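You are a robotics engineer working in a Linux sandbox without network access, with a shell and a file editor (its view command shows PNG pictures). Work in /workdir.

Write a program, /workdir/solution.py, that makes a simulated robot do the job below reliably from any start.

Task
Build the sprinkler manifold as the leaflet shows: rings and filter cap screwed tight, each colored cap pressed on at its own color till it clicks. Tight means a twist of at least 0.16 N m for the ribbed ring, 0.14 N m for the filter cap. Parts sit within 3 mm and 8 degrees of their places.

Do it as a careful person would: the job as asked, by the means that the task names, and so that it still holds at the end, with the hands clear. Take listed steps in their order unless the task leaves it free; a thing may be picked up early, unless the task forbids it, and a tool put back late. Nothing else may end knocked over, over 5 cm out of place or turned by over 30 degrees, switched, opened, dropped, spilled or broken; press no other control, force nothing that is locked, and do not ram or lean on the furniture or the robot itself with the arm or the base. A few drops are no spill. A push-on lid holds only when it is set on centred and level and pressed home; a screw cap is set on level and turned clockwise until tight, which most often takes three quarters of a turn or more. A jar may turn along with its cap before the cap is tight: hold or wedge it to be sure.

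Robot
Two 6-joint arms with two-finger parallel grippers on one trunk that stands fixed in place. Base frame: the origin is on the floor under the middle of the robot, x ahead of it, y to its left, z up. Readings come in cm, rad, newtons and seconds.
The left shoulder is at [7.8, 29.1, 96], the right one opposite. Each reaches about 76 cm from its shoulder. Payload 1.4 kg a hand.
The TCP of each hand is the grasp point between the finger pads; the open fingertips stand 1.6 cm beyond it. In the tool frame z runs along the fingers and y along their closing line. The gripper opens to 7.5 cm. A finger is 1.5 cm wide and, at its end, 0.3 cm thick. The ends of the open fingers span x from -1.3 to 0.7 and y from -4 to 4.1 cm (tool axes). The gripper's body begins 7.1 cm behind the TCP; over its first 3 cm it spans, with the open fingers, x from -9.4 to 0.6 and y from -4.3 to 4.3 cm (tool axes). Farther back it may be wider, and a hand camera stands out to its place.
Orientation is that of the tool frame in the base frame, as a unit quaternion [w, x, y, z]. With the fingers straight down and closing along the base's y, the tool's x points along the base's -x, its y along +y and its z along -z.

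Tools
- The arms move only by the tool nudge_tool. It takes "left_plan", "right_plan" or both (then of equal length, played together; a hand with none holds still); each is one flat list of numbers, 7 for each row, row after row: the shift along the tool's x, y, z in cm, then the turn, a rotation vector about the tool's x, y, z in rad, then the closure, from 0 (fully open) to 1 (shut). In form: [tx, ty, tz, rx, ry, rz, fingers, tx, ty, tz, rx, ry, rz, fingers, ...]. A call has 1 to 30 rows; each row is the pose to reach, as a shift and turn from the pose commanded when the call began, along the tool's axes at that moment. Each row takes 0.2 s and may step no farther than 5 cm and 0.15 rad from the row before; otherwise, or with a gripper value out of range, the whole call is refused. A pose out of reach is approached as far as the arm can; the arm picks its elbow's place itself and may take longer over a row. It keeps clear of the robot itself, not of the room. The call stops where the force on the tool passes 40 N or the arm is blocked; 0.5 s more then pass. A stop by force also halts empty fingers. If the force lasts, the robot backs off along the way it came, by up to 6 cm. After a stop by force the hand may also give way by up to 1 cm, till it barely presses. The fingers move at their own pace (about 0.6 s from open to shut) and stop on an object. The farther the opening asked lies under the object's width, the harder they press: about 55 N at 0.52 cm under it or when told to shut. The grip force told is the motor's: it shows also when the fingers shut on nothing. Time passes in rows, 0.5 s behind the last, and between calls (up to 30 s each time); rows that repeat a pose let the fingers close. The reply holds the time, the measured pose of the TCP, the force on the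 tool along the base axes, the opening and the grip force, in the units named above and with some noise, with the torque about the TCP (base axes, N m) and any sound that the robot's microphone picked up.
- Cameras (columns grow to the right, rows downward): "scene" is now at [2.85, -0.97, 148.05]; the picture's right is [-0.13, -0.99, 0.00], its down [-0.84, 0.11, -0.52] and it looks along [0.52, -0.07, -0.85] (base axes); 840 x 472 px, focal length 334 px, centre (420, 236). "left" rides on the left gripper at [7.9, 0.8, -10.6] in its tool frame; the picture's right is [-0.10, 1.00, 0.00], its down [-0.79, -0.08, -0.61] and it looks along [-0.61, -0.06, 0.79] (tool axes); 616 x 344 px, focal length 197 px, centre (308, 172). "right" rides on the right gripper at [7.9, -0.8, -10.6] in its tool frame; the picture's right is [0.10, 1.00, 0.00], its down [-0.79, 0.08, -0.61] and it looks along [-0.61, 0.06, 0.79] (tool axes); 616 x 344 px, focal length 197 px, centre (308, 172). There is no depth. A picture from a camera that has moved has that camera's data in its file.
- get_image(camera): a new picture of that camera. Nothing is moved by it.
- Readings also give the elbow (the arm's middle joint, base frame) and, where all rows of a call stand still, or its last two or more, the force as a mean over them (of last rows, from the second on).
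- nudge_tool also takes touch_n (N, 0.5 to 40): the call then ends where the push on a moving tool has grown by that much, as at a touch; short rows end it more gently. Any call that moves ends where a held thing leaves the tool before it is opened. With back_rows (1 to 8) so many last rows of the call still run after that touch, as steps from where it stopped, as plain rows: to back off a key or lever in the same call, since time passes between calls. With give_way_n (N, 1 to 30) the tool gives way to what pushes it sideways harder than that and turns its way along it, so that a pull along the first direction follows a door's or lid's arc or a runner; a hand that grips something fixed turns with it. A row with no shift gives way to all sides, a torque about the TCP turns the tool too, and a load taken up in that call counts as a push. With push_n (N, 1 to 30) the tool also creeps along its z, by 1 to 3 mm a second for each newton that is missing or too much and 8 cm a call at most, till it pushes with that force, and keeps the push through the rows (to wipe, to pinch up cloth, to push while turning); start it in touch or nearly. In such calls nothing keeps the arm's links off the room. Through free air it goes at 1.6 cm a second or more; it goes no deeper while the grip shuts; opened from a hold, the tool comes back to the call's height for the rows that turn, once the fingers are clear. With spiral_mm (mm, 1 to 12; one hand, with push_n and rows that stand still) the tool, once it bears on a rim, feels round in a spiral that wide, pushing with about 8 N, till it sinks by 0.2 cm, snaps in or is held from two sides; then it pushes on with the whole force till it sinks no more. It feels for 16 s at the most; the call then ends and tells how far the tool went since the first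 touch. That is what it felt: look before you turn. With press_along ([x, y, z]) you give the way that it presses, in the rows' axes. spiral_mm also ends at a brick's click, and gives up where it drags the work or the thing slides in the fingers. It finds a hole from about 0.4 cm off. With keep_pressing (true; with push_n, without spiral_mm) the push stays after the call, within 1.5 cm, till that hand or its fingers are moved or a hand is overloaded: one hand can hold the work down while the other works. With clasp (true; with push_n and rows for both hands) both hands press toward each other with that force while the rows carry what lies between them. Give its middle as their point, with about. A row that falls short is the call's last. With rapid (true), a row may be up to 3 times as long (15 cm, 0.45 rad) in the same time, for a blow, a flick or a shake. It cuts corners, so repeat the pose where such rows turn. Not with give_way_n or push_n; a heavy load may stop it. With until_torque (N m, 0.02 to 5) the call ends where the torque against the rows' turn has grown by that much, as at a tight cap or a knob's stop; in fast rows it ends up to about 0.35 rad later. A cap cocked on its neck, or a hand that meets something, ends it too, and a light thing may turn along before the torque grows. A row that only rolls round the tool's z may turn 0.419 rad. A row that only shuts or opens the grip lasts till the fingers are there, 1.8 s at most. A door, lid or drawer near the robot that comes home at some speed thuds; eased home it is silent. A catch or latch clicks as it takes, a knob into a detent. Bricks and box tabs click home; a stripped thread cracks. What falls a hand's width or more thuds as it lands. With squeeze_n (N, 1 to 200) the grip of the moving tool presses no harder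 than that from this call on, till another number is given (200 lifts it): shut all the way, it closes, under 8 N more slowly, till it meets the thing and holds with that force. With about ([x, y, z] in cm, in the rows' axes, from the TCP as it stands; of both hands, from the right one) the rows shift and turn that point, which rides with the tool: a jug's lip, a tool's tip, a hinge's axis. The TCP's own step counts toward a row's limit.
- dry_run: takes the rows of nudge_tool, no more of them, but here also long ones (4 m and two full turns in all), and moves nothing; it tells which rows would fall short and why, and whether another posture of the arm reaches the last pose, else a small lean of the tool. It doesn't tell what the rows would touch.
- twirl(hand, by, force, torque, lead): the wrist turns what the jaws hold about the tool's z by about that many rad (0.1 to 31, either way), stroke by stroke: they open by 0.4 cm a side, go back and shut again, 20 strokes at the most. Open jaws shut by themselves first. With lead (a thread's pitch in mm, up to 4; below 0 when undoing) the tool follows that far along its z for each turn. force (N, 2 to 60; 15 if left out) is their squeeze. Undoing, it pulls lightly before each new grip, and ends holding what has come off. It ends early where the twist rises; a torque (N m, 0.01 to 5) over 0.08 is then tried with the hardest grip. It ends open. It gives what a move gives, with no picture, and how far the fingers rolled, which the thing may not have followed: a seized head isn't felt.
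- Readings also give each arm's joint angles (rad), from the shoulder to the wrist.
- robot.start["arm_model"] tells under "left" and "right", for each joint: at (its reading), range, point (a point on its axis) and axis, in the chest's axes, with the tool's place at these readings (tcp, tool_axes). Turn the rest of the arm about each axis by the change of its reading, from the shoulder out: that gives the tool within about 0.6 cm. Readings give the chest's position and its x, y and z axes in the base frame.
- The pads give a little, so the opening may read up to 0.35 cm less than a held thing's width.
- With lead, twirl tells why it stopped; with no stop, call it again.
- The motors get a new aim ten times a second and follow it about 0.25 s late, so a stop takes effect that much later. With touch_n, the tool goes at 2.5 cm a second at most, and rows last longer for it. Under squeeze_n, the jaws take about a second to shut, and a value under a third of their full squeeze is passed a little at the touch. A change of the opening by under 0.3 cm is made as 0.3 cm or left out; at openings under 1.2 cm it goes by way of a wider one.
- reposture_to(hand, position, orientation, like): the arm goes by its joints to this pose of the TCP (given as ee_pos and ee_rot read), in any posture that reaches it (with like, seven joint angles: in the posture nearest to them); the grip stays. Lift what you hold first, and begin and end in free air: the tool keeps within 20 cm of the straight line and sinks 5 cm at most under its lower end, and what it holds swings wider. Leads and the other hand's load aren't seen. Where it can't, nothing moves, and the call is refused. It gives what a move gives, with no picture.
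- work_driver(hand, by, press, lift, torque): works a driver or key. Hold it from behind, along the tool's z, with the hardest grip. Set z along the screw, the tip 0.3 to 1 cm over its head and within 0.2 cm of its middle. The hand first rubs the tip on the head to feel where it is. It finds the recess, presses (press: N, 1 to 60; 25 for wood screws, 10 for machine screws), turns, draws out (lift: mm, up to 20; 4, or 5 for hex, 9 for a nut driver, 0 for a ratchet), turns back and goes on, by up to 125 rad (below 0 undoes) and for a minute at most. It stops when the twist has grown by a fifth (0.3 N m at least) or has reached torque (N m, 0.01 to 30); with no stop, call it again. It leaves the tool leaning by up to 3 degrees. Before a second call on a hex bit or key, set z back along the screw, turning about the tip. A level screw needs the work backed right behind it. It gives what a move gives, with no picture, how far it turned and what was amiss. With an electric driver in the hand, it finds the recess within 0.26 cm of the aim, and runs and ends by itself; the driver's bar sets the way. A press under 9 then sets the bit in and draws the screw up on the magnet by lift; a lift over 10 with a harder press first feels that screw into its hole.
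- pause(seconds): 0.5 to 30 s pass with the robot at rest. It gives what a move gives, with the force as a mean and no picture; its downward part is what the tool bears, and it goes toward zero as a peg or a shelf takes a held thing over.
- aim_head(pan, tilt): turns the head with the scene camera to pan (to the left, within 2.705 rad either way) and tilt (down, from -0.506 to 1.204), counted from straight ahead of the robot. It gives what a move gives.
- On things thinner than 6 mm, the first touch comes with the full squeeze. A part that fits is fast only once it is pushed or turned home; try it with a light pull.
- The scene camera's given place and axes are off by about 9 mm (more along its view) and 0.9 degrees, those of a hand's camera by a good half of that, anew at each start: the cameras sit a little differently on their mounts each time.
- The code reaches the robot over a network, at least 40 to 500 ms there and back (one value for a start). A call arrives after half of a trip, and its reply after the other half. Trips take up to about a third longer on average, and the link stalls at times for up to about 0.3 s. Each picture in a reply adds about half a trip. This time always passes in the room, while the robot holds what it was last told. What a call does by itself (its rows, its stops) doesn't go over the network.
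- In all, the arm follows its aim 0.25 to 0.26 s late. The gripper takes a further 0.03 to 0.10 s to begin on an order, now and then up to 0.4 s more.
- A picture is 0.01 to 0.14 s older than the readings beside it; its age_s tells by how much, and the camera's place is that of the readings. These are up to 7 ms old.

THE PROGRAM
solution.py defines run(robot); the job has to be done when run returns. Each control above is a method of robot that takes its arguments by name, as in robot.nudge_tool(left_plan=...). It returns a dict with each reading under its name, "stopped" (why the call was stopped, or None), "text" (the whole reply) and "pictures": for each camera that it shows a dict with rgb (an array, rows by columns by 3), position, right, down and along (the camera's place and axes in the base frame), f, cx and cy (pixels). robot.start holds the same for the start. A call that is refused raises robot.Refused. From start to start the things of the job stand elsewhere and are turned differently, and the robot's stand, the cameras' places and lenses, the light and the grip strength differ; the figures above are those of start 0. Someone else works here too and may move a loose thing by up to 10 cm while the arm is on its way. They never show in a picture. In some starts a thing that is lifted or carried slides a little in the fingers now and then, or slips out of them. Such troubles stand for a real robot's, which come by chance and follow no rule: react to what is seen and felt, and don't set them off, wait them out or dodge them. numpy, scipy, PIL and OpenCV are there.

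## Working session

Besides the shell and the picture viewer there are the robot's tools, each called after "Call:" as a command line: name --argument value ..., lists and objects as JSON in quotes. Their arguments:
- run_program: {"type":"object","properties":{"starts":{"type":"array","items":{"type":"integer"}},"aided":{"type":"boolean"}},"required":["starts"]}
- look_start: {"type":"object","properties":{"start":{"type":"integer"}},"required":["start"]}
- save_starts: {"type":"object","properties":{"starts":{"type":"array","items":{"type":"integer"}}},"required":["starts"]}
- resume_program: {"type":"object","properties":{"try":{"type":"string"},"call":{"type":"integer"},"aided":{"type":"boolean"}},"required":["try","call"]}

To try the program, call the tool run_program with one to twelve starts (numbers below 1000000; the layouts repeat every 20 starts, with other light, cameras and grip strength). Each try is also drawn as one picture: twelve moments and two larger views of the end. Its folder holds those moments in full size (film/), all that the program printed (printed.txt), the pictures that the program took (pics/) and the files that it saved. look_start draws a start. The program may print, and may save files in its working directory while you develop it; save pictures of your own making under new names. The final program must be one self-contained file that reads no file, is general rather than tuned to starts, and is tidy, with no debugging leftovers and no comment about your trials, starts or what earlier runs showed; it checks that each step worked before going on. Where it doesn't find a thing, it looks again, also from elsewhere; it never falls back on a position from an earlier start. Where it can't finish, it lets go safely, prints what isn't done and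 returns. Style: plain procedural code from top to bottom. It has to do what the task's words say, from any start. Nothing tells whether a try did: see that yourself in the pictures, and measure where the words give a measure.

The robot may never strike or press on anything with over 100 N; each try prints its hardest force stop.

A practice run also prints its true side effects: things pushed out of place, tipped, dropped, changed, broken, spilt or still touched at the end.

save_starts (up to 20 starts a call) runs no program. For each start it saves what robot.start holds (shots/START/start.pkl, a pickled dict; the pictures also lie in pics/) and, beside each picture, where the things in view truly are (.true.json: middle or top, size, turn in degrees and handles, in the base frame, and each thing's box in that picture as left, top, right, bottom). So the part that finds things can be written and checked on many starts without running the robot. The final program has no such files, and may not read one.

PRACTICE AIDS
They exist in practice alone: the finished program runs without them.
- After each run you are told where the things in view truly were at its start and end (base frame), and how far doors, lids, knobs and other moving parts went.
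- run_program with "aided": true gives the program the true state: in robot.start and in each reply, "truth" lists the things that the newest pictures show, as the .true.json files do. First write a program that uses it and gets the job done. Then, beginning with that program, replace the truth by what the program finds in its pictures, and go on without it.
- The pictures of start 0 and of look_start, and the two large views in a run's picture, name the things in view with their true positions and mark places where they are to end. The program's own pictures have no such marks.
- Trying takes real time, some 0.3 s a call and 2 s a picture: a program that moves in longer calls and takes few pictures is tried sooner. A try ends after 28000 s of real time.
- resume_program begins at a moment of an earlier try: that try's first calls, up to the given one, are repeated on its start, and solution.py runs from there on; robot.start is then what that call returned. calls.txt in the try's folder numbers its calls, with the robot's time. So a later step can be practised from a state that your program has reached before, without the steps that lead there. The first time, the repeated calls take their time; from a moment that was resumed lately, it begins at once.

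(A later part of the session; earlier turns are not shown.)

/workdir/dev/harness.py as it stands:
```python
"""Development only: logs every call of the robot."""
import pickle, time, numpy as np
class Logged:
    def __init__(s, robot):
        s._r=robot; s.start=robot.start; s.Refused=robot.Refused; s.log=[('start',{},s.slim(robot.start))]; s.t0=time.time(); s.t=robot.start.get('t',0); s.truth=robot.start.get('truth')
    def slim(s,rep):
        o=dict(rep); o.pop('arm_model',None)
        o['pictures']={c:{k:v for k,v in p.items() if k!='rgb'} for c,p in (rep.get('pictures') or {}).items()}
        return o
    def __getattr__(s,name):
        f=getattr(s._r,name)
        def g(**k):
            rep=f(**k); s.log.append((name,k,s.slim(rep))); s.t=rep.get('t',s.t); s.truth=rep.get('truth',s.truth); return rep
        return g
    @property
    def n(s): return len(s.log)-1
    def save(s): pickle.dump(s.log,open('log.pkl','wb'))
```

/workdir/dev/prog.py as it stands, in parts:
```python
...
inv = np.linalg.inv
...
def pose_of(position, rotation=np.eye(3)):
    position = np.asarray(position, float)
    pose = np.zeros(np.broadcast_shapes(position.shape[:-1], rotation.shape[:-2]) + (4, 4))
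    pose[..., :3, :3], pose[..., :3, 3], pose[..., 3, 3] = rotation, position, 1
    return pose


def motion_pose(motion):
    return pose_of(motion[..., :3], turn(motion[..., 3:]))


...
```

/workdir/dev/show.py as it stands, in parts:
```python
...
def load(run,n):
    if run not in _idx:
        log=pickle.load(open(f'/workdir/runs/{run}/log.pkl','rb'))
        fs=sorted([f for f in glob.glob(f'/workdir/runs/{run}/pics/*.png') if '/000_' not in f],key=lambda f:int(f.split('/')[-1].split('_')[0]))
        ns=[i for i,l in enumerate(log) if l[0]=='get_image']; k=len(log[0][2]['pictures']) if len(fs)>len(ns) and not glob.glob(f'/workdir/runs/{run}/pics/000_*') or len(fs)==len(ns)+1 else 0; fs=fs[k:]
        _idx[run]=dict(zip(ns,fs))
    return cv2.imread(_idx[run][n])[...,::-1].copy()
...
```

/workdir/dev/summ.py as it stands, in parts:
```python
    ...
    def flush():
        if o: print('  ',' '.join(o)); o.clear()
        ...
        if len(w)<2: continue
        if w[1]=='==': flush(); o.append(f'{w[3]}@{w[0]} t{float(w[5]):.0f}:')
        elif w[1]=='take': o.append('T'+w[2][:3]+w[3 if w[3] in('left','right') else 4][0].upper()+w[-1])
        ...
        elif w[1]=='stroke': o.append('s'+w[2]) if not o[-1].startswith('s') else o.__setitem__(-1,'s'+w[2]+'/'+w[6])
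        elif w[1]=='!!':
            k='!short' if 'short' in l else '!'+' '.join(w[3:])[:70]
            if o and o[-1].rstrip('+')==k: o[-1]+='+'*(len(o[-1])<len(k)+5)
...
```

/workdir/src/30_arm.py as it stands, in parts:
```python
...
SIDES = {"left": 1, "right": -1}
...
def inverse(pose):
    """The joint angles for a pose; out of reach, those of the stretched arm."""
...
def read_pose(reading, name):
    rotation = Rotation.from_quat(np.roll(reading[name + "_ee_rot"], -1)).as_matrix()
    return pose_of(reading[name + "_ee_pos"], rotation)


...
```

```bash
cd /workdir/dev; sed -i "s/k='!short' if 'short' in l else '!'+' '.join(w\[3:\])\[:70\]/k='!short' if 'short' in l else '@' if 'it sank and' in l else '' if 'snap' in l and 'None' in l else '!'+l.split('hand):')[-1][:50]/" summ.py; python3 - <<'E'
s=open('summ.py').read()
s=s.replace("        if w[1]=='==': flush(); o.append(f'{w[3]}@{w[0]} t{float(w[5]):.0f}:')","        if w[1]=='==': (flush() if int(w[3] if w[3].isdigit() else 0) in (0,4,7,10,14,17) else 0); o.append(f'|{w[3]}@{w[0]}')")
s=s.replace("'heard' ","")
s=s.replace("(w[3]","(w[3]").replace("elif w[1]=='!!':","elif w[1]=='!!' and 'torque grew' not in l:")
open('summ.py','w').write(s)
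E
python3 summ.py $(cd ../runs; ls -d 026*)
```

```text
## 026_start0
   |0@3 Ll6 TscrL0.6 . P0.77 |1@48 Lr6 TdiaR0.65 REC TdiaL0.05 down TdiaR0.25 . P0.94 |2@120 TdiaL0.25 down TdiaR0.2 . P0.87 |3@174 TdiaL0.3 down TdiaR0.35 . P0.9
   |4@229 TsprR0.25 . P0.0 |5@263 TsprR0.2 . P0.0 |6@295 TsprR0.6 REC TsprR0.6 REC TsprR0.6 REC TsprR0.6 REC TsprR0.55 REC 398 end 14
## 026_start10
   |0@3 Ll6 TscrL0.6 @ . P0.79 |1@50 Lr6 TdiaR0.35 . P0.78 |2@107 TdiaR0.25 ... REC down TdiaR0.25 REC TdiaR0.25 REC TdiaR0.25 REC TdiaR0.25 REC TdiaL0.3 down TdiaR0.25 REC TdiaR0.25 REC TdiaR0.25 REC TdiaR0.25 REC 400 end 18
## 026_start12
   |0@3 Lr6 TscrR0.55 ... REC down TscrR0.25 REC TscrR0.25 REC TscrR0.25 REC TscrR0.25 REC ! the force on the tool passed its limit at 40 N (t !201 !! False None 'stops so far: 1, the hardest at !202 !! False None 'stops so far: 1, the hardest at !204 !! False None 'stops so far: 1, the hardest at Ll5 !206 !! False None 'stops so far: 1, the hardest at !208 !! False None 'stops so far: 1, the hardest at !210 !! False None 'stops so far: 1, the hardest at !212 !! False None 'stops so far: 1, the hardest at !213 !! False None 'stops so far: 1, the hardest at !215 !! False None 'stops so far: 1, the hardest at 216 end 20
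## 026_start14
   |0@3 Ll6 TscrL0.4 . P0.92 |1@43 TdiaL0.25 . ! the force on the tool passed its limit at 40 N (t !70 !! False None 'stops so far: 1, the hardest at  P0.83 |2@71 TdiaL0.0 !72 !! False None 'stops so far: 1, the hardest at  !74 !! False None 'stops so far: 1, the hardest at  !76 !! False None 'stops so far: 1, the hardest at  !78 !! False None 'stops so far: 1, the hardest at  !79 !! False None 'stops so far: 1, the hardest at  !81 !! False None 'stops so far: 1, the hardest at  !83 !! False None 'stops so far: 1, the hardest at  !84 !! False None 'stops so far: 1, the hardest at  !85 !! False None 'stops so far: 1, the hardest at  down !86 !! False None 'stops so far: 1, the hardest at  !87 !! False None 'stops so far: 1, the hardest at  !88 !! False None 'stops so far: 1, the hardest at  !89 !! False None 'stops so far: 1, the hardest at  !91 !! False None 'stops so far: 1, the hardest at  !93 !! False None 'stops so far: 1, the hardest at  !95 !! False None 'stops so far: 1, the hardest at  !97 !! False None 'stops so far: 1, the hardest at  !99 !! False None 'stops so far: 1, the hardest at  Lr6 TdiaR0.05 !101 !! False None 'stops so far: 1, the hardest at !103 !! False None 'stops so far: 1, the hardest at !104 !! False None 'stops so far: 1, the hardest at !106 !! False None 'stops so far: 1, the hardest at !107 !! False None 'stops so far: 1, the hardest at !109 !! False None 'stops so far: 1, the hardest at !110 !! False None 'stops so far: 1, the hardest at !112 !! False None 'stops so far: 1, the hardest at !114 !! False None 'stops so far: 1, the hardest at !115 !! False None 'stops so far: 1, the hardest at !117 !! False None 'stops so far: 1, the hardest at !118 !! False None 'stops so far: 1, the hardest at !119 !! False None 'stops so far: 1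, the hardest at !120 !! False None 'stops so far: 1, the hardest at !121 !! False None 'stops so far: 1, the hardest at !122 !! False None 'stops so far: 1, the hardest at !123 !! False None 'stops so far: 1, the hardest at !124 !! False None 'stops so far: 1, the hardest at !125 !! False None 'stops so far: 1, the hardest at !126 !! False None 'stops so far: 1, the hardest at . !128 !! False None 'stops so far: 1, the hardest at !129 !! False None 'stops so far: 1, the hardest at P0.86 |3@130 !131 !! False None 'stops so far: 1, the hardest at TdiaL0.1 !132 !! False None 'stops so far: 1, the hardest at !134 !! False None 'stops so far: 1, the hardest at !136 !! False None 'stops so far: 1, the hardest at !137 !! False None 'stops so far: 1, the hardest at !138 !! False None 'stops so far: 1, the hardest at !139 !! False None 'stops so far: 1, the hardest at !141 !! False None 'stops so far: 1, the hardest at !142 !! False None 'stops so far: 1, the hardest at !144 !! False None 'stops so far: 1, the hardest at !146 !! False None 'stops so far: 1, the hardest at !147 !! False None 'stops so far: 1, the hardest at !148 !! False None 'stops so far: 1, the hardest at !149 !! False None 'stops so far: 1, the hardest at down !150 !! False None 'stops so far: 1, the hardest at !151 !! False None 'stops so far: 1, the hardest at !152 !! False None 'stops so far: 1, the hardest at TdiaR0.0 !153 !! False None 'stops so far: 1, the hardest at !155 !! False None 'stops so far: 1, the hardest at !156 !! False None 'stops so far: 1, the hardest at !158 !! False None 'stops so far: 1, the hardest at !159 !! False None 'stops so far: 1, the hardest at !161 !! False None 'stops so far: 1, the hardest at !162 !! False None 'stops so far: 1, the hardest at !164 !! False None 'stops so far: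 1, the hardest at !166 !! False None 'stops so far: 1, the hardest at !167 !! False None 'stops so far: 1, the hardest at !169 !! False None 'stops so far: 1, the hardest at !170 !! False None 'stops so far: 1, the hardest at !171 !! False None 'stops so far: 1, the hardest at !172 !! False None 'stops so far: 1, the hardest at !173 !! False None 'stops so far: 1, the hardest at !174 !! False None 'stops so far: 1, the hardest at !175 !! False None 'stops so far: 1, the hardest at !176 !! False None 'stops so far: 1, the hardest at !177 !! False None 'stops so far: 1, the hardest at !178 !! False None 'stops so far: 1, the hardest at !179 !! False None 'stops so far: 1, the hardest at !180 !! False None 'stops so far: 1, the hardest at . !182 !! False None 'stops so far: 1, the hardest at !183 !! False None 'stops so far: 1, the hardest at P0.89
   |4@184 TsprR0.35 !185 !! False None 'stops so far: 1, the hardest at !187 !! False None 'stops so far: 1, the hardest at !188 !! False None 'stops so far: 1, the hardest at !190 !! False None 'stops so far: 1, the hardest at !191 !! False None 'stops so far: 1, the hardest at !193 !! False None 'stops so far: 1, the hardest at !194 !! False None 'stops so far: 1, the hardest at !196 !! False None 'stops so far: 1, the hardest at !198 !! False None 'stops so far: 1, the hardest at !199 !! False None 'stops so far: 1, the hardest at !201 !! False None 'stops so far: 1, the hardest at !202 !! False None 'stops so far: 1, the hardest at !203 !! False None 'stops so far: 1, the hardest at !204 !! False None 'stops so far: 1, the hardest at !205 !! False None 'stops so far: 1, the hardest at !206 !! False None 'stops so far: 1, the hardest at !207 !! False None 'stops so far: 1, the hardest at !208 !! False None 'stops so far: 1, the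 hardest at !209 !! False None 'stops so far: 1, the hardest at !210 !! False None 'stops so far: 1, the hardest at !211 !! False None 'stops so far: 1, the hardest at . !213 !! False None 'stops so far: 1, the hardest at !214 !! False None 'stops so far: 1, the hardest at P0.0 |5@215 TsprR0.0 !216 !! False None 'stops so far: 1, the hardest at !218 !! False None 'stops so far: 1, the hardest at !219 !! False None 'stops so far: 1, the hardest at !220 !! False None 'stops so far: 1, the hardest at !221 !! False None 'stops so far: 1, the hardest at !223 !! False None 'stops so far: 1, the hardest at !224 !! False None 'stops so far: 1, the hardest at !226 !! False None 'stops so far: 1, the hardest at !227 !! False None 'stops so far: 1, the hardest at !228 !! False None 'stops so far: 1, the hardest at !229 !! False None 'stops so far: 1, the hardest at !231 !! False None 'stops so far: 1, the hardest at !232 !! False None 'stops so far: 1, the hardest at !234 !! False None 'stops so far: 1, the hardest at !236 !! False None 'stops so far: 1, the hardest at !237 !! False None 'stops so far: 1, the hardest at !239 !! False None 'stops so far: 1, the hardest at !240 !! False None 'stops so far: 1, the hardest at !241 !! False None 'stops so far: 1, the hardest at !242 !! False None 'stops so far: 1, the hardest at !243 !! False None 'stops so far: 1, the hardest at !244 !! False None 'stops so far: 1, the hardest at !245 !! False None 'stops so far: 1, the hardest at !246 !! False None 'stops so far: 1, the hardest at @ . !249 !! False None 'stops so far: 1, the hardest at !250 !! False None 'stops so far: 1, the hardest at P0.0 |6@251 !252 !! False None 'stops so far: 1, the hardest at !254 !! False None 'stops so far: 1, the hardest at !256 !! False None 'stops so far: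 1, the hardest at !258 !! False None 'stops so far: 1, the hardest at !260 !! False None 'stops so far: 1, the hardest at !262 !! False None 'stops so far: 1, the hardest at !264 !! False None 'stops so far: 1, the hardest at !266 !! False None 'stops so far: 1, the hardest at !268 !! False None 'stops so far: 1, the hardest at !270 !! False None 'stops so far: 1, the hardest at TsprL0.8 !271 !! False None 'stops so far: 1, the hardest at REC !273 !! False None 'stops so far: 1, the hardest at TsprR0.2 !275 !! False None 'stops so far: 1, the hardest at !277 !! False None 'stops so far: 1, the hardest at !279 !! False None 'stops so far: 1, the hardest at !281 !! False None 'stops so far: 1, the hardest at !282 !! False None 'stops so far: 1, the hardest at !284 !! False None 'stops so far: 1, the hardest at !286 !! False None 'stops so far: 1, the hardest at !287 !! False None 'stops so far: 1, the hardest at !289 !! False None 'stops so far: 1, the hardest at !290 !! False None 'stops so far: 1, the hardest at !291 !! False None 'stops so far: 1, the hardest at !292 !! False None 'stops so far: 1, the hardest at !293 !! False None 'stops so far: 1, the hardest at !294 !! False None 'stops so far: 1, the hardest at !295 !! False None 'stops so far: 1, the hardest at !296 !! False None 'stops so far: 1, the hardest at !297 !! False None 'stops so far: 1, the hardest at !298 !! False None 'stops so far: 1, the hardest at !299 !! False None 'stops so far: 1, the hardest at !300 !! False None 'stops so far: 1, the hardest at !301 !! False None 'stops so far: 1, the hardest at . !303 !! False None 'stops so far: 1, the hardest at !304 !! False None 'stops so far: 1, the hardest at P0.0
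   |7@305 !306 !! False None 'stops so far: 1, the hardest at !307 !! False None 'stops so far: 1, the hardest at TbonL0.3 !308 !! False None 'stops so far: 1, the hardest at !310 !! False None 'stops so far: 1, the hardest at !311 !! False None 'stops so far: 1, the hardest at !312 !! False None 'stops so far: 1, the hardest at !313 !! False None 'stops so far: 1, the hardest at !315 !! False None 'stops so far: 1, the hardest at !316 !! False None 'stops so far: 1, the hardest at !317 !! False None 'stops so far: 1, the hardest at !318 !! False None 'stops so far: 1, the hardest at !320 !! False None 'stops so far: 1, the hardest at !321 !! False None 'stops so far: 1, the hardest at !323 !! False None 'stops so far: 1, the hardest at !325 !! False None 'stops so far: 1, the hardest at !326 !! False None 'stops so far: 1, the hardest at !327 !! False None 'stops so far: 1, the hardest at !328 !! False None 'stops so far: 1, the hardest at !330 !! False None 'stops so far: 1, the hardest at !331 !! False None 'stops so far: 1, the hardest at !332 !! False None 'stops so far: 1, the hardest at !333 !! False None 'stops so far: 1, the hardest at !334 !! False None 'stops so far: 1, the hardest at !335 !! False None 'stops so far: 1, the hardest at !336 !! False None 'stops so far: 1, the hardest at !337 !! False None 'stops so far: 1, the hardest at !338 !! False None 'stops so far: 1, the hardest at . !340 !! False None 'stops so far: 1, the hardest at !341 !! False None 'stops so far: 1, the hardest at P0.8 |8@342 !343 !! False None 'stops so far: 1, the hardest at TbonR0.25 !344 !! False None 'stops so far: 1, the hardest at !345 !! False None 'stops so far: 1, the hardest at !347 !! False None 'stops so far: 1, the hardest at !349 !! False None 'stops so far: 1, the hardest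 at !351 !! False None 'stops so far: 1, the hardest at !352 !! False None 'stops so far: 1, the hardest at !354 !! False None 'stops so far: 1, the hardest at !356 !! False None 'stops so far: 1, the hardest at !357 !! False None 'stops so far: 1, the hardest at !358 !! False None 'stops so far: 1, the hardest at !359 !! False None 'stops so far: 1, the hardest at !361 !! False None 'stops so far: 1, the hardest at !362 !! False None 'stops so far: 1, the hardest at !363 !! False None 'stops so far: 1, the hardest at !364 !! False None 'stops so far: 1, the hardest at !365 !! False None 'stops so far: 1, the hardest at !366 !! False None 'stops so far: 1, the hardest at !367 !! False None 'stops so far: 1, the hardest at . !369 !! False None 'stops so far: 1, the hardest at !370 !! False None 'stops so far: 1, the hardest at P0.88 |9@371 !372 !! False None 'stops so far: 1, the hardest at TbonL0.4 !373 !! False None 'stops so far: 1, the hardest at !375 !! False None 'stops so far: 1, the hardest at !376 !! False None 'stops so far: 1, the hardest at !377 !! False None 'stops so far: 1, the hardest at !378 !! False None 'stops so far: 1, the hardest at !380 !! False None 'stops so far: 1, the hardest at !381 !! False None 'stops so far: 1, the hardest at !382 !! False None 'stops so far: 1, the hardest at !383 !! False None 'stops so far: 1, the hardest at !385 !! False None 'stops so far: 1, the hardest at !386 !! False None 'stops so far: 1, the hardest at !387 !! False None 'stops so far: 1, the hardest at !388 !! False None 'stops so far: 1, the hardest at !390 !! False None 'stops so far: 1, the hardest at !391 !! False None 'stops so far: 1, the hardest at !392 !! False None 'stops so far: 1, the hardest at !393 !! False None 'stops so far: 1, the hardest at REC !395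 !! False None 'stops so far: 1, the hardest at TbonL0.45 !397 !! False None 'stops so far: 1, the hardest at !399 !! False None 'stops so far: 1, the hardest at !400 !! False None 'stops so far: 1, the hardest at !401 !! False None 'stops so far: 1, the hardest at !402 !! False None 'stops so far: 1, the hardest at !404 !! False None 'stops so far: 1, the hardest at !405 !! False None 'stops so far: 1, the hardest at !406 !! False None 'stops so far: 1, the hardest at !407 !! False None 'stops so far: 1, the hardest at !409 !! False None 'stops so far: 1, the hardest at !410 !! False None 'stops so far: 1, the hardest at !411 !! False None 'stops so far: 1, the hardest at !412 !! False None 'stops so far: 1, the hardest at !414 !! False None 'stops so far: 1, the hardest at !415 !! False None 'stops so far: 1, the hardest at !416 !! False None 'stops so far: 1, the hardest at !417 !! False None 'stops so far: 1, the hardest at REC !419 !! False None 'stops so far: 1, the hardest at TbonL0.45 !421 !! False None 'stops so far: 1, the hardest at !423 !! False None 'stops so far: 1, the hardest at !424 !! False None 'stops so far: 1, the hardest at !425 !! False None 'stops so far: 1, the hardest at !426 !! False None 'stops so far: 1, the hardest at !428 !! False None 'stops so far: 1, the hardest at !429 !! False None 'stops so far: 1, the hardest at !430 !! False None 'stops so far: 1, the hardest at !431 !! False None 'stops so far: 1, the hardest at !433 !! False None 'stops so far: 1, the hardest at !434 !! False None 'stops so far: 1, the hardest at !435 !! False None 'stops so far: 1, the hardest at !436 !! False None 'stops so far: 1, the hardest at !438 !! False None 'stops so far: 1, the hardest at !439 !! False None 'stops so far: 1, the hardest at !440 !! False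 None 'stops so far: 1, the hardest at !441 !! False None 'stops so far: 1, the hardest at REC !443 !! False None 'stops so far: 1, the hardest at TbonL0.45 !445 !! False None 'stops so far: 1, the hardest at !447 !! False None 'stops so far: 1, the hardest at !448 !! False None 'stops so far: 1, the hardest at !449 !! False None 'stops so far: 1, the hardest at !450 !! False None 'stops so far: 1, the hardest at !452 !! False None 'stops so far: 1, the hardest at !453 !! False None 'stops so far: 1, the hardest at !454 !! False None 'stops so far: 1, the hardest at !455 !! False None 'stops so far: 1, the hardest at !457 !! False None 'stops so far: 1, the hardest at !458 !! False None 'stops so far: 1, the hardest at !459 !! False None 'stops so far: 1, the hardest at !460 !! False None 'stops so far: 1, the hardest at !462 !! False None 'stops so far: 1, the hardest at !463 !! False None 'stops so far: 1, the hardest at !464 !! False None 'stops so far: 1, the hardest at !465 !! False None 'stops so far: 1, the hardest at REC !467 !! False None 'stops so far: 1, the hardest at !470 !! False None 'stops so far: 1, the hardest at !472 !! False None 'stops so far: 1, the hardest at !474 !! False None 'stops so far: 1, the hardest at !476 !! False None 'stops so far: 1, the hardest at !478 !! False None 'stops so far: 1, the hardest at !480 !! False None 'stops so far: 1, the hardest at !481 !! False None 'stops so far: 1, the hardest at !483 !! False None 'stops so far: 1, the hardest at !485 !! False None 'stops so far: 1, the hardest at !487 !! False None 'stops so far: 1, the hardest at !489 !! False None 'stops so far: 1, the hardest at !490 !! False None 'stops so far: 1, the hardest at !492 !! False None 'stops so far: 1, the hardest at 493 end 11
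< truncated lines 13-24 >
...ardest at !834 !! False None 'stops so far: 1, the hardest at !835 !! False None 'stops so far: 1, the hardest at !836 !! False None 'stops so far: 1, the hardest at !838 !! False None 'stops so far: 1, the hardest at !839 !! False None 'stops so far: 1, the hardest at !841 !! False None 'stops so far: 1, the hardest at !843 !! False None 'stops so far: 1, the hardest at !844 !! False None 'stops so far: 1, the hardest at !845 !! False None 'stops so far: 1, the hardest at !846 !! False None 'stops so far: 1, the hardest at !848 !! False None 'stops so far: 1, the hardest at !849 !! False None 'stops so far: 1, the hardest at !850 !! False None 'stops so far: 1, the hardest at !851 !! False None 'stops so far: 1, the hardest at !852 !! False None 'stops so far: 1, the hardest at !853 !! False None 'stops so far: 1, the hardest at !855 !! False None 'stops so far: 1, the hardest at !856 !! False None 'stops so far: 1, the hardest at !857 !! False None 'stops so far: 1, the hardest at !859 !! False None 'stops so far: 1, the hardest at !860 !! False None 'stops so far: 1, the hardest at !861 !! False None 'stops so far: 1, the hardest at s2.7 !862 !! False None 'stops so far: 1, the hardest at !863 !! False None 'stops so far: 1, the hardest at !864 !! False None 'stops so far: 1, the hardest at !865 !! False None 'stops so far: 1, the hardest at s4.8 !866 !! False None 'stops so far: 1, the hardest at !867 !! False None 'stops so far: 1, the hardest at !868 !! False None 'stops so far: 1, the hardest at !869 !! False None 'stops so far: 1, the hardest at s6.8 !870 !! False None 'stops so far: 1, the hardest at !871 !! False None 'stops so far: 1, the hardest at !872 !! False None 'stops so far: 1, the hardest at !873 !! False None 'stops so far: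 1, the hardest at s8.8 !874 !! False None 'stops so far: 1, the hardest at !875 !! False None 'stops so far: 1, the hardest at !876 !! False None 'stops so far: 1, the hardest at !877 !! False None 'stops so far: 1, the hardest at s10.9 !878 !! False None 'stops so far: 1, the hardest at !879 !! False None 'stops so far: 1, the hardest at !880 !! False None 'stops so far: 1, the hardest at !881 !! False None 'stops so far: 1, the hardest at s13.0 !882 !! False None 'stops so far: 1, the hardest at !883 !! False None 'stops so far: 1, the hardest at !884 !! False None 'stops so far: 1, the hardest at !886 !! False None 'stops so far: 1, the hardest at s14.2 !887 !! False None 'stops so far: 1, the hardest at !888 !! False None 'stops so far: 1, the hardest at P0.7
   |14@889 TcoiRnan !890 !! False None 'stops so far: 1, the hardest at !892 !! False None 'stops so far: 1, the hardest at !893 !! False None 'stops so far: 1, the hardest at !894 !! False None 'stops so far: 1, the hardest at !895 !! False None 'stops so far: 1, the hardest at !897 !! False None 'stops so far: 1, the hardest at !898 !! False None 'stops so far: 1, the hardest at !899 !! False None 'stops so far: 1, the hardest at !900 !! False None 'stops so far: 1, the hardest at !902 !! False None 'stops so far: 1, the hardest at !903 !! False None 'stops so far: 1, the hardest at !904 !! False None 'stops so far: 1, the hardest at !905 !! False None 'stops so far: 1, the hardest at !907 !! False None 'stops so far: 1, the hardest at !908 !! False None 'stops so far: 1, the hardest at !909 !! False None 'stops so far: 1, the hardest at !910 !! False None 'stops so far: 1, the hardest at !912 !! False None 'stops so far: 1, the hardest at !913 !! False None 'stops so far: 1, the hardest at !915 !! False None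 'stops so far: 1, the hardest at !917 !! False None 'stops so far: 1, the hardest at !918 !! False None 'stops so far: 1, the hardest at !920 !! False None 'stops so far: 1, the hardest at !921 !! False None 'stops so far: 1, the hardest at !922 !! False None 'stops so far: 1, the hardest at !923 !! False None 'stops so far: 1, the hardest at !924 !! False None 'stops so far: 1, the hardest at !925 !! False None 'stops so far: 1, the hardest at @ . !928 !! False None 'stops so far: 1, the hardest at !929 !! False None 'stops so far: 1, the hardest at P0.95 |15@930 TcoiR0.0 !931 !! False None 'stops so far: 1, the hardest at !933 !! False None 'stops so far: 1, the hardest at !934 !! False None 'stops so far: 1, the hardest at !935 !! False None 'stops so far: 1, the hardest at !936 !! False None 'stops so far: 1, the hardest at !938 !! False None 'stops so far: 1, the hardest at !939 !! False None 'stops so far: 1, the hardest at !940 !! False None 'stops so far: 1, the hardest at !941 !! False None 'stops so far: 1, the hardest at !943 !! False None 'stops so far: 1, the hardest at !944 !! False None 'stops so far: 1, the hardest at !946 !! False None 'stops so far: 1, the hardest at !948 !! False None 'stops so far: 1, the hardest at !949 !! False None 'stops so far: 1, the hardest at !951 !! False None 'stops so far: 1, the hardest at !952 !! False None 'stops so far: 1, the hardest at !953 !! False None 'stops so far: 1, the hardest at !954 !! False None 'stops so far: 1, the hardest at !955 !! False None 'stops so far: 1, the hardest at !956 !! False None 'stops so far: 1, the hardest at !957 !! False None 'stops so far: 1, the hardest at !958 !! False None 'stops so far: 1, the hardest at !959 !! False None 'stops so far: 1, the hardest at !960 !! False None 'stops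 so far: 1, the hardest at !961 !! False None 'stops so far: 1, the hardest at !962 !! False None 'stops so far: 1, the hardest at . !964 !! False None 'stops so far: 1, the hardest at !965 !! False None 'stops so far: 1, the hardest at P0.89 |16@966 TcoiR0.25 !967 !! False None 'stops so far: 1, the hardest at !969 !! False None 'stops so far: 1, the hardest at !970 !! False None 'stops so far: 1, the hardest at !972 !! False None 'stops so far: 1, the hardest at !973 !! False None 'stops so far: 1, the hardest at !975 !! False None 'stops so far: 1, the hardest at !976 !! False None 'stops so far: 1, the hardest at !978 !! False None 'stops so far: 1, the hardest at !980 !! False None 'stops so far: 1, the hardest at !981 !! False None 'stops so far: 1, the hardest at !983 !! False None 'stops so far: 1, the hardest at !984 !! False None 'stops so far: 1, the hardest at !985 !! False None 'stops so far: 1, the hardest at !986 !! False None 'stops so far: 1, the hardest at !987 !! False None 'stops so far: 1, the hardest at !988 !! False None 'stops so far: 1, the hardest at !989 !! False None 'stops so far: 1, the hardest at !990 !! False None 'stops so far: 1, the hardest at . !992 !! False None 'stops so far: 1, the hardest at !993 !! False None 'stops so far: 1, the hardest at P0.88
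   |17@994 TredR0.05 !995 !! False None 'stops so far: 1, the hardest at !997 !! False None 'stops so far: 1, the hardest at !998 !! False None 'stops so far: 1, the hardest at !999 !! False None 'stops so far: 1, the hardest at !1000 !! False None 'stops so far: 1, the hardest a ! the arm was blocked (hand on something outside); ++ REC !1008 !! False None 'stops so far: 4, the hardest a TredR0.05 !1010 !! False None 'stops so far: 4, the hardest a !1012 !! False None 'stops so far: 4, the hardest a !1013 !! False None 'stops so far: 4, the hardest a !1014 !! False None 'stops so far: 4, the hardest a !1015 !! False None 'stops so far: 4, the hardest a !1017 !! False None 'stops so far: 4, the hardest a !1018 !! False None 'stops so far: 4, the hardest a !1019 !! False None 'stops so far: 4, the hardest a !1020 !! False None 'stops so far: 4, the hardest a !1022 !! False None 'stops so far: 4, the hardest a !1023 !! False None 'stops so far: 4, the hardest a !1025 !! False None 'stops so far: 4, the hardest a !1027 !! False None 'stops so far: 4, the hardest a !1028 !! False None 'stops so far: 4, the hardest a !1030 !! False None 'stops so far: 4, the hardest a !1031 !! False None 'stops so far: 4, the hardest a !1032 !! False None 'stops so far: 4, the hardest a !1033 !! False None 'stops so far: 4, the hardest a !1034 !! False None 'stops so far: 4, the hardest a !1035 !! False None 'stops so far: 4, the hardest a !1036 !! False None 'stops so far: 4, the hardest a !1037 !! False None 'stops so far: 4, the hardest a !1038 !! False None 'stops so far: 4, the hardest a !1039 !! False None 'stops so far: 4, the hardest a . !1041 !! False None 'stops so far: 4, the hardest a !1042 !! False None 'stops so far: 4, the hardest a !1043 !! False None 'stops so far: 4, the hardest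 a  !1045 !! False None 'stops so far: 4, the hardest a !1046 !! False None 'stops so far: 4, the hardest a !1047 !! False None 'stops so far: 4, the hardest a P0.98 |18@1048 TbluR0.05 !1049 !! False None 'stops so far: 4, the hardest a !1051 !! False None 'stops so far: 4, the hardest a !1052 !! False None 'stops so far: 4, the hardest a !1053 !! False None 'stops so far: 4, the hardest a !1054 !! False None 'stops so far: 4, the hardest a !1056 !! False None 'stops so far: 4, the hardest a !1057 !! False None 'stops so far: 4, the hardest a !1058 !! False None 'stops so far: 4, the hardest a !1059 !! False None 'stops so far: 4, the hardest a !1061 !! False None 'stops so far: 4, the hardest a !1062 !! False None 'stops so far: 4, the hardest a !1063 !! False None 'stops so far: 4, the hardest a !1064 !! False None 'stops so far: 4, the hardest a !1066 !! False None 'stops so far: 4, the hardest a !1067 !! False None 'stops so far: 4, the hardest a !1068 !! False None 'stops so far: 4, the hardest a !1070 !! False None 'stops so far: 4, the hardest a !1071 !! False None 'stops so far: 4, the hardest a !1073 !! False None 'stops so far: 4, the hardest a !1075 !! False None 'stops so far: 4, the hardest a !1076 !! False None 'stops so far: 4, the hardest a !1078 !! False None 'stops so far: 4, the hardest a !1079 !! False None 'stops so far: 4, the hardest a !1080 !! False None 'stops so far: 4, the hardest a !1081 !! False None 'stops so far: 4, the hardest a !1082 !! False None 'stops so far: 4, the hardest a !1083 !! False None 'stops so far: 4, the hardest a !1084 !! False None 'stops so far: 4, the hardest a !1085 !! False None 'stops so far: 4, the hardest a !1086 !! False None 'stops so far: 4, the hardest a . !1088 !! False None 'stops so far: 4, the hardest a !1089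 !! False None 'stops so far: 4, the hardest a !1090 !! False None 'stops so far: 4, the hardest a  !1092 !! False None 'stops so far: 4, the hardest a !1093 !! False None 'stops so far: 4, the hardest a !1094 !! False None 'stops so far: 4, the hardest a P1.0 |19@1095 TyelR0.0 !1096 !! False None 'stops so far: 4, the hardest a !1098 !! False None 'stops so far: 4, the hardest a !1099 !! False None 'stops so far: 4, the hardest a !1100 !! False None 'stops so far: 4, the hardest a !1102 !! False None 'stops so far: 4, the hardest a !1103 !! False None 'stops so far: 4, the hardest a !1104 !! False None 'stops so far: 4, the hardest a !1105 !! False None 'stops so far: 4, the hardest a !1107 !! False None 'stops so far: 4, the hardest a !1108 !! False None 'stops so far: 4, the hardest a !1110 !! False None 'stops so far: 4, the hardest a !1112 !! False None 'stops so far: 4, the hardest a !1113 !! False None 'stops so far: 4, the hardest a !1115 !! False None 'stops so far: 4, the hardest a !1116 !! False None 'stops so far: 4, the hardest a !1117 !! False None 'stops so far: 4, the hardest a !1118 !! False None 'stops so far: 4, the hardest a !1119 !! False None 'stops so far: 4, the hardest a !1120 !! False None 'stops so far: 4, the hardest a !1121 !! False None 'stops so far: 4, the hardest a !1122 !! False None 'stops so far: 4, the hardest a !1123 !! False None 'stops so far: 4, the hardest a !1124 !! False None 'stops so far: 4, the hardest a . !1126 !! False None 'stops so far: 4, the hardest a !1127 !! False None 'stops so far: 4, the hardest a !1128 !! False None 'stops so far: 4, the hardest a !1129 !! False None 'stops so far: 4, the hardest a !1130 !! False None 'stops so far: 4, the hardest a  !1132 !! False None 'stops so far: 4, the hardest a !1133 !! False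 None 'stops so far: 4, the hardest a !1134 !! False None 'stops so far: 4, the hardest a P1.0 !1136 !! False None 'stops so far: 4, the hardest a 1137 end 0
## 026_start6
   |0@3 Ll6 TscrL0.25 REC TscrL0.4 .. P0.79 |1@65 Lr6 TdiaR0.3 . P0.76 |2@107 TdiaR0.35 . P0.71 |3@142 TdiaL0.4 REC TdiaR0.8 REC TdiaR0.8 REC TdiaR0.8 REC TdiaL0.9 REC TdiaL0.9 REC 221 end 17
## 026_start9
   Lr6 TcoiR0.85 REC
   |0@29 TscrR0.5 . P0.91 |1@61 TdiaR0.5 . P0.86 |2@95 TdiaR0.65 . P0.86 |3@125 TdiaR0.85 REC RAKE TdiaR0.85 REC TdiaR0.85 REC TdiaR0.85 REC TdiaR0.9 REC 193 end 17
```

```bash
cd /workdir; sed -i "s/        h=rep\['text'\].split('head pan')\[-1\].partition('\\\\n')\[2\]\[:200\]/        h=' '.join(l for l in rep['text'].split('head pan')[-1].split('\\\\n')[1:] if not l.startswith('stops so far'))[:200]/" dev/devrun.py; grep -n "stops so" dev/devrun.py | cut -c1-80; sed -i "/!! False None 'stops so far/d" runs/026*/notes.txt; f(){ awk -v a=$2 -v b=$3 '$1>=a && $1<=b && $2!="stock"' runs/026_start$1/notes.txt | cut -c1-135; echo; }; f 0 295 312; f 10 108 185 | grep -v above; f 12 15 70 | grep -v above; f 6 142 175; f 9 125 150
```

```text
17:        h=' '.join(l for l in rep['text'].split('head pan')[-1].split('\n')[1
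295 placed spring [ 1.54 -4.45  5.5 ] d [0. 0. 0.] [0. 0. 0.] 0 0.0 T [53.9, -18.8] 5.6 0
295 == checkpoint 6 t 467.3
295 take spring right [14.18 -7.46  0.  ] 0.6
297 table spring [13.97 -7.44 -0.  ] d [ 0.13  0.05 -0.  ] [ 0. -0.  0.] 66 0.97 T [66.4, -21.6] 0.0 0
302 table spring [13.86 -7.28  0.  ] d [-0.12  0.16  0.  ] [-0. -0. -0.] 42 0.86 T [66.4, -21.6] 0.0 0
306 table spring [13.86 -7.28  0.  ] d [0. 0. 0.] [0. 0. 0.] 0 0.0 T [66.4, -21.6] 0.0 0
306 recover 3.39 None
308 take spring right [14.18 -7.46  0.  ] 0.6
310 table spring [13.99 -7.36 -0.  ] d [ 0.15  0.11 -0.  ] [-0. -0.  0.] 64 0.94 T [66.4, -21.6] 0.0 0

109 table diaphragm [-18.46  20.28   0.02] d [0.09 0.1  0.02] [ 0. -0. -0.] 227 0.79 T [34.1, 10.8] 0.0 0
114 table diaphragm [-18.63  20.16   0.01] d [-0.16 -0.12  0.01] [ 0. -0. -0.] 210 0.63 T [34.1, 10.8] 0.0 0
119 table diaphragm [-18.67  20.18   0.02] d [-0.04  0.02  0.02] [ 0. -0. -0.] 237 0.79 T [34.1, 10.8] 0.0 0
124 table diaphragm [-18.65  20.2    0.02] d [0.01 0.02 0.02] [0. 0. 0.] 242 0.8 T [34.1, 10.8] 0.0 0
129 table diaphragm [-18.7   20.21   0.02] d [-0.05  0.01  0.02] [ 0.  0. -0.] 241 0.81 T [34.1, 10.8] 0.0 0
132 held diaphragm [-19.32  20.49   1.56] d [ 0.02  0.03 -0.04] [ 0.9 -0.7  0. ] 169 0.96 T [33.5, 11.0] 1.5 0
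134 held diaphragm [ 1.53 -4.42  7.12] d [-0.04 -0.02  0.04] [ 0.2 -0.3 -0. ] 120 0.79 T [53.8, -13.7] 7.1 2
146 seen [-0.19  0.11  6.1 ] F [ 0. -0.  8.] tilt 0.26 T [53.7, -13.6] 6.2 1
148 held diaphragm [ 0.62 -4.38  6.18] d [-0.05 -0.02  0.05] [-0.1  0.2 -0. ] 132 0.8 T [52.9, -13.6] 6.2 1
155 seen [-1.26  0.16  6.2 ] F [-0. -1.  8.] tilt 0.25 T [52.7, -13.5] 6.2 3
157 held diaphragm [-0.85 -3.58  6.16] d [-0. -0.  0.] [-0.1  0.  -0. ] 102 0.84 T [51.5, -12.8] 6.0 4
164 seen [-2.37  0.87  6.13] F [-0.  0.  8.] tilt 0.29 T [51.5, -12.8] 6.1 2
166 held diaphragm [-2.66 -2.75  6.05] d [-0.01  0.04  0.03] [ 0.2 -0.7  0. ] 93 0.94 T [49.6, -12.1] 5.7 7
170 recover 1.03 True
173 held diaphragm [-18.02 -46.91   1.17] d [ 0.   -0.05 -0.04] [-0.4 -0.4  0. ] 167 0.95 T [34.4, -56.0] 0.8 3
175 down [-17.93 -46.92   0.16] F [-4.  4. 14.] tilt 0.19
179 take diaphragm right [-19.16 -46.86   0.  ] 0.25
181 table diaphragm [-19.03 -47.23   0.01] d [-0.02 -0.01  0.01] [-0. -0. -0.] 200 0.79 T [33.3, -56.1] 0.0 0

15 learned right 6 [-0.8  0.2 -0.  -0.4 -1.6  0.4] [76, 75, 76, 76, 69, 76]
15 take screen right [-4.11 39.76  0.  ] 0.55
17 table screen [-3.7  39.9   0.01] d [-0.16 -0.11  0.01] [0. 0. 0.] 192 0.72 T [48.2, 10.3] 0.0 0
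19 table screen [-3.64 39.94  0.  ] d [0.06 0.04 0.  ] [ 0.  -0.1  0. ] 223 0.69 T [48.2, 10.3] 0.0 0
22 table screen [-3.57 40.06 -0.  ] d [ 0.06  0.11 -0.  ] [ 0. -0. -0.] 227 0.68 T [48.2, 10.3] 0.0 0
25 table screen [-3.58 40.18 -0.  ] d [-0.01  0.12 -0.  ] [ 0. -0.  0.] 228 0.67 T [48.2, 10.3] 0.0 0
28 table screen [-3.59 40.22 -0.  ] d [-0.01  0.04 -0.  ] [ 0. -0.  0.] 231 0.68 T [48.2, 10.3] 0.0 0
31 held screen [-3.47 40.05  1.75] d [ 0.07 -0.04 -0.03] [-0.3 -0.   0. ] 157 0.57 T [48.3, 10.2] 1.8 0
33 held screen [ 1.34 13.11  7.24] d [-0.07 -0.01 -0.06] [-0.7  2.6 -0. ] 158 0.6 T [53.3, -16.3] 7.6 1
45 seen [0.22 0.12 5.67] F [ 0. -0.  8.] tilt 0.67 T [53.3, -16.1] 6.2 2
47 held screen [ 1.27 13.3   6.05] d [ 0.01 -0.03  0.13] [-0.4 -0.2 -0.1] 128 0.58 T [52.4, -16.3] 6.1 3
54 seen [0.09 0.39 5.87] F [-1. -1.  8.] tilt 0.64 T [53.0, -15.6] 6.2 1
56 held screen [ 1.47 13.99  6.1 ] d [-0.11 -0.03  0.02] [-0.   0.6  0. ] 154 0.63 T [52.9, -15.6] 6.2 2
63 seen [0.23 1.22 6.05] F [-1. -0.  8.] tilt 0.66 T [53.2, -15.0] 6.2 1
65 held screen [ 1.73 15.02  6.15] d [-0.1  -0.03  0.02] [-0.4  1.2 -0.1] 153 0.62 T [53.3, -14.7] 6.1 2
69 recover 2.37 True

142 placed diaphragm [ 1.54 -4.47  5.22] d [-0.06 -0.08  0.02] [ 0. -0. -0.] 190 0.71 T [48.9, -18.8] 5.2 0
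142 == checkpoint 3 t 216.0
142 stage diaphragm [-17.  17.   0.] 2.584348791709562
143 take diaphragm left [ 9.77 24.55  0.  ] 0.4
145 table diaphragm [ 9.87 24.73  0.01] d [ 0.14 -0.04  0.01] [-0. -0. -0.] 197 0.74 T [57.3, 10.1] 0.0 0
150 table diaphragm [ 9.99 24.47  0.02] d [ 0.12 -0.27  0.02] [-0. -0.  0.] 217 0.71 T [57.3, 10.1] 0.0 0
155 table diaphragm [10.02 24.23  0.  ] d [ 0.03 -0.24  0.  ] [ 0. -0. -0.] 38 0.14 T [57.0, 10.1] -0.3 21
155 recover 2.86 None
157 take diaphragm right [10.04 24.6   0.  ] 0.8
160 table diaphragm [10.18 24.57  0.02] d [-0.09 -0.16  0.02] [ 0. -0. -0.] 206 0.69 T [57.4, 10.1] 0.0 0
163 table diaphragm [10.25 24.6   0.02] d [0.07 0.03 0.02] [ 0.  -0.1 -0. ] 194 0.58 T [57.4, 10.1] 0.0 0
165 table diaphragm [10.25 24.6   0.  ] d [0. 0. 0.] [0. 0. 0.] 0 0.0 T [57.4, 10.1] 0.0 0
165 recover 2.91 None
168 take diaphragm right [ 9.77 24.55  0.  ] 0.8
171 table diaphragm [10.17 24.57  0.02] d [-0.12 -0.15  0.02] [ 0. -0. -0.] 205 0.69 T [57.4, 10.1] 0.0 0
175 table diaphragm [10.25 24.6   0.02] d [0.08 0.03 0.02] [ 0. -0. -0.] 196 0.59 T [57.4, 10.1] 0.0 0

125 placed diaphragm [ 1.55 -4.38  5.24] d [-0.05  0.01  0.04] [ 0. -0.  0.] 201 0.86 T [58.9, -23.7] 5.2 0
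125 == checkpoint 3 t 166.9
125 stage diaphragm [-18.5 -41.5   0. ] 1.8683477864368028
125 take diaphragm right [14.61  7.64  0.  ] 0.85
127 table diaphragm [14.53  7.81  0.03] d [-0.16 -0.1   0.03] [ 0.  -0.1 -0. ] 273 0.92 T [72.0, -11.5] 0.0 0
129 table diaphragm [14.53  7.81  0.  ] d [0. 0. 0.] [0. 0. 0.] 0 0.0 T [72.0, -11.5] 0.0 0
129 recover 2.91 None
132 plan rake 0.5067034449732223 right [14.61  7.64  0.  ] [-0.96 -0.28  0.  ] 0.7500000000000001
135 rake [14.73  7.86  0.  ] [11.74  6.99  6.8 ]
138 rake [14.47  7.67  0.  ] [14.65  7.68  3.58]
140 raked [14.94  7.94  2.19] [14.55  7.69  3.29] [3.61 0.48 6.21]
145 take diaphragm right [14.11  7.64  0.  ] 0.85
148 table diaphragm [14.01  7.76  0.02] d [-0.02  0.09  0.02] [ 0. -0.  0.] 250 0.98 T [71.6, -11.6] 0.0 0
```

```bash
cd /workdir/dev; cat > off.py <<'E'
import sys; from show import *
run,h=sys.argv[1:3]; log=pickle.load(open(f'/workdir/runs/{run}/log.pkl','rb')); cmd=read_pose(log[0][2],h); o=[]
for i,(name,k,r) in enumerate(log[:int(sys.argv[3])]):
    if h+'_plan' in k:
        cmd=cmd@motion_pose(np.reshape(k[h+'_plan'],(-1,7))[-1,:6]); P=read_pose(r,h); d=(P-cmd)[:3,3]
        o.append(f"{i}:{np.linalg.norm(d):.1f}"+('S' if r['stopped'] else '')+('R' if 'out of reach' in r['text'] else '')+('P' if 'push_n' in k else ''))
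        if r['stopped'] or ('out of reach' in r['text'] and np.linalg.norm(d)>.4): cmd=P
print(' '.join(o))
E
python3 off.py 026_start10 right 120; python3 off.py 026_start12 right 45; python3 - <<'E'
import pickle
for s,n in ((10,62),(12,16)):
  for i,(name,k,r) in enumerate(pickle.load(open(f'../runs/026_start{s}/log.pkl','rb'))[:n+10]):
    if name=='nudge_tool' and 'reach' in r['text']: print(s,i,[l for l in r['text'].splitlines() if 'reach' in l])
E
```

```text
2:0.1 52:0.3 54:0.4 56:0.5 58:0.3 60:0.3 62:0.6 64:0.6 66:0.5 67:0.6 68:0.5 69:0.5 71:0.5 72:0.5 73:0.5 74:0.5 76:0.4 77:0.5 78:0.5 79:0.5 81:0.4 82:0.5 83:0.5 84:0.4 86:0.5 87:0.6 89:0.4 91:0.4 92:0.4 94:0.4 95:0.4 96:0.4 97:0.4 98:0.4 99:0.4 100:0.4 101:0.5 102:0.4 103:0.4 105:0.2 106:0.6 108:0.6 110:0.5 111:0.6 112:0.6 113:0.6 115:0.5 116:0.6 117:0.6 118:0.6
2:0.4 4:0.5 6:0.0 8:0.1 10:0.3 12:0.3 14:0.4 16:0.2 18:0.1 20:0.2 21:0.1 23:0.2 24:0.1 26:0.1 27:0.1 29:0.1 30:0.2 32:0.1 34:0.2 35:0.4 37:0.2 38:0.2 39:0.1 40:0.1 41:0.1 42:0.2 43:0.1 44:0.2P
```

```bash
cd /workdir/dev; cat > off2.py <<'E'
import sys; from show import *
def series(run,h):
    log=pickle.load(open(f'/workdir/runs/{run}/log.pkl','rb')); cmd=read_pose(log[0][2],h); O=inv(pose_of([6,30*SIDES[h],96])); o=[]; pq=inverse(O@cmd)
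    for i,(name,k,r) in enumerate(log):
        if h+'_plan' in k:
            cmd=cmd@motion_pose(np.reshape(k[h+'_plan'],(-1,7))[-1,:6]); P=read_pose(r,h); q=inverse(O@cmd)
            if 'push_n' in k and not r['stopped']: break
            if r['stopped'] or 'out of reach' in r['text']: cmd=P
            else: o.append((i,(inverse(O@P)-q)*1e3,(P-cmd)[:3,3]*10,(q-pq)*1e3,r[h+'_ft_force']))
            pq=inverse(O@cmd)
    return o
if __name__=='__main__':
  for s in (0,3,6,9,10,12,14,17):
    for h in SIDES:
        o=[x for x in series(f'026_start{s}',h) if np.linalg.norm(x[4])<4]
        if len(o)>10: a=np.array([x[1] for x in o]); b=np.array([x[2] for x in o]); print(s,h[0],len(o),a.mean(0).round(),a.std(0).round(),b.mean(0).round(1),b.std(0).round(1))
  for x in series('026_start10','right')[1:22]: print(x[0],x[1].round(),x[2].round(1),x[3].round())
E
python3 off2.py; python3 - <<'E'
import pickle
for s in (12,3,10):
  for i,(name,k,r) in enumerate(pickle.load(open(f'../runs/026_start{s}/log.pkl','rb'))):
    if 'spiral_mm' in k: print(s,i,r['stopped'] and r['stopped'][30:70],r['text'].split('head pan')[-1][25:260].replace('\n',' ')) if not r['stopped'] else 0
E
```

```text
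0 l 79 [ 0. -4.  6. -2. -1. -2.] [ 2.  6. 12.  8.  3.  4.] [-0.5  0.6  0.2] [0.9 0.9 1.4]
0 r 156 [-1.  1. -2.  1. -0. -1.] [ 3.  6. 12.  9.  4.  4.] [ 0.2 -1.  -0.1] [1.1 1.1 1.3]
3 r 173 [ 0. -4.  4. -2.  1.  0.] [2. 5. 8. 7. 3. 3.] [-0.6 -0.2  0.5] [0.7 0.6 1.5]
6 l 25 [-0. -2.  3. -1.  1. -1.] [ 2.  6. 10.  6.  3.  4.] [-0.6 -0.   0.2] [0.8 0.8 1.3]
6 r 72 [-1. -1. -1.  2.  1.  0.] [2. 5. 7. 6. 3. 3.] [ 0.  -0.6  0.6] [0.8 0.8 1.2]
9 r 82 [ 1. -0. -1.  2.  0. -1.] [1. 4. 6. 5. 2. 2.] [-0.3  0.5  0.3] [0.5 0.5 1.1]
10 l 43 [-0.  2. -0. -1. -1. -1.] [3. 4. 6. 6. 3. 4.] [ 0.1  0.  -0.7] [0.8 1.1 1.2]
10 r 59 [ 9. -4. 12. -4.  5.  5.] [ 4.  6. 10.  7.  3.  3.] [-4.1  1.2 -1.2] [1.2 0.8 1.1]
12 r 24 [-0.  1. -1.  2.  1. -1.] [3. 6. 9. 8. 2. 3.] [-0.2 -0.6 -0.1] [1.2 1.  1.4]
14 l 39 [-1. -1.  0. -0. -0. -1.] [1. 4. 5. 4. 3. 2.] [-0.1 -0.2  0.5] [0.5 0.5 1. ]
14 r 146 [-1. -2. -0.  2. -3. -1.] [2. 4. 5. 7. 4. 2.] [-0.2  0.1  1. ] [0.6 0.6 1.6]
17 l 83 [ 2.  3.  1. -3. -2.  1.] [3. 5. 6. 6. 3. 4.] [ 0.3  1.5 -1.8] [0.9 1.3 1.6]
17 r 419 [ 1.  3. -5.  2. -0. -4.] [ 2.  8. 14. 10.  4.  8.] [ 0.3  0.  -0.4] [1.4 1.1 1.4]
52 [ 8. -3.  6.  1.  4.  3.] [-2.5  1.4 -1. ] [1679.  122.  -12. -410.    0.   22.]
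54 [ 8. -3.  8. -0.  6.  3.] [-2.8  1.8 -1.8] [-302. -110.  302. -298. -346. -586.]
56 [11. -5.  9. -0.  1.  3.] [-4.   1.9 -1.1] [ 552.   16.  -21.   15.  647. 1318.]
58 [ 7.  7. -1. -1.  9.  4.] [-0.5  1.7 -2.9] [-270.  712. -948.  469. -319. -656.]
60 [  5. -14.   5.  12.   3.   1.] [-3.4 -0.3  0.1] [  -16. -1248.  1633.  -881.   -16.   -13.]
62 [  8. -23.  39. -20.   9.   4.] [-6.   0.5 -0.9] [    3.   935. -1090.   218.   -50.   -74.]
64 [ 13. -10.   9.   3.   3.   7.] [-5.5  1.6  1.6] [507.  70. 197. -33.  68.  90.]
66 [12. -2.  8. -7.  4.  4.] [-4.3  2.4 -0.8] [  -1.   83.   41. -120.   -4.    2.]
67 [ 14.  -3.  12. -10.   7.   8.] [-5.3  2.2 -1.5] [-6.  1. -3.  2. -2. -5.]
68 [ 11.  -3.  12. -10.   6.   5.] [-4.4  1.4 -1.6] [ 1.  0. -2.  2.  0.  1.]
69 [ 13.  -4.  15. -11.   6.   4.] [-5.1  1.5 -1.6] [ 1.  0. -0.  0.  0.  1.]
71 [13.  0.  5.  1. 10.  6.] [-4.7  1.1 -1.4] [  2.  41.  30. -78.  -3.   1.]
72 [14.  0.  6. -1. 11.  9.] [-4.6  1.4 -1.5] [-4.  1. -6.  5. -2. -4.]
73 [13.  1.  5. -0. 11.  8.] [-4.4  1.5 -1.4] [ 0. -0.  1. -1.  0.  0.]
74 [13.  0.  4.  0. 11.  8.] [-4.4  1.5 -1.2] [ 0. -0.  0. -0.  0.  0.]
76 [11.  1.  3. -2.  9.  7.] [-3.3  1.5 -1.2] [ 2. -4.  9. -5. -1.  1.]
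77 [11.  1.  6. -2.  8. 10.] [-4.2  1.1 -1.8] [-4.  0. -4.  3. -1. -4.]
78 [11.  1.  7. -3.  8. 10.] [-4.3  0.8 -2. ] [ 0.  0. -2.  1.  0.  0.]
79 [11.  1.  8. -4.  8.  9.] [-4.2  0.7 -2. ] [ 0.  0. -1.  0.  0.  0.]
81 [11.  1.  7. -5.  9.  6.] [-3.9  1.2 -1.7] [ 4. -1.  6. -5.  2.  5.]
82 [11.  1.  8. -4.  8.  8.] [-4.4  0.7 -2.2] [-4.  1. -5.  5. -2. -4.]
12 44 None 
12 53 None 
12 62 None 
3 312 None 
10 145 None 
10 154 None 
10 163 None 
```

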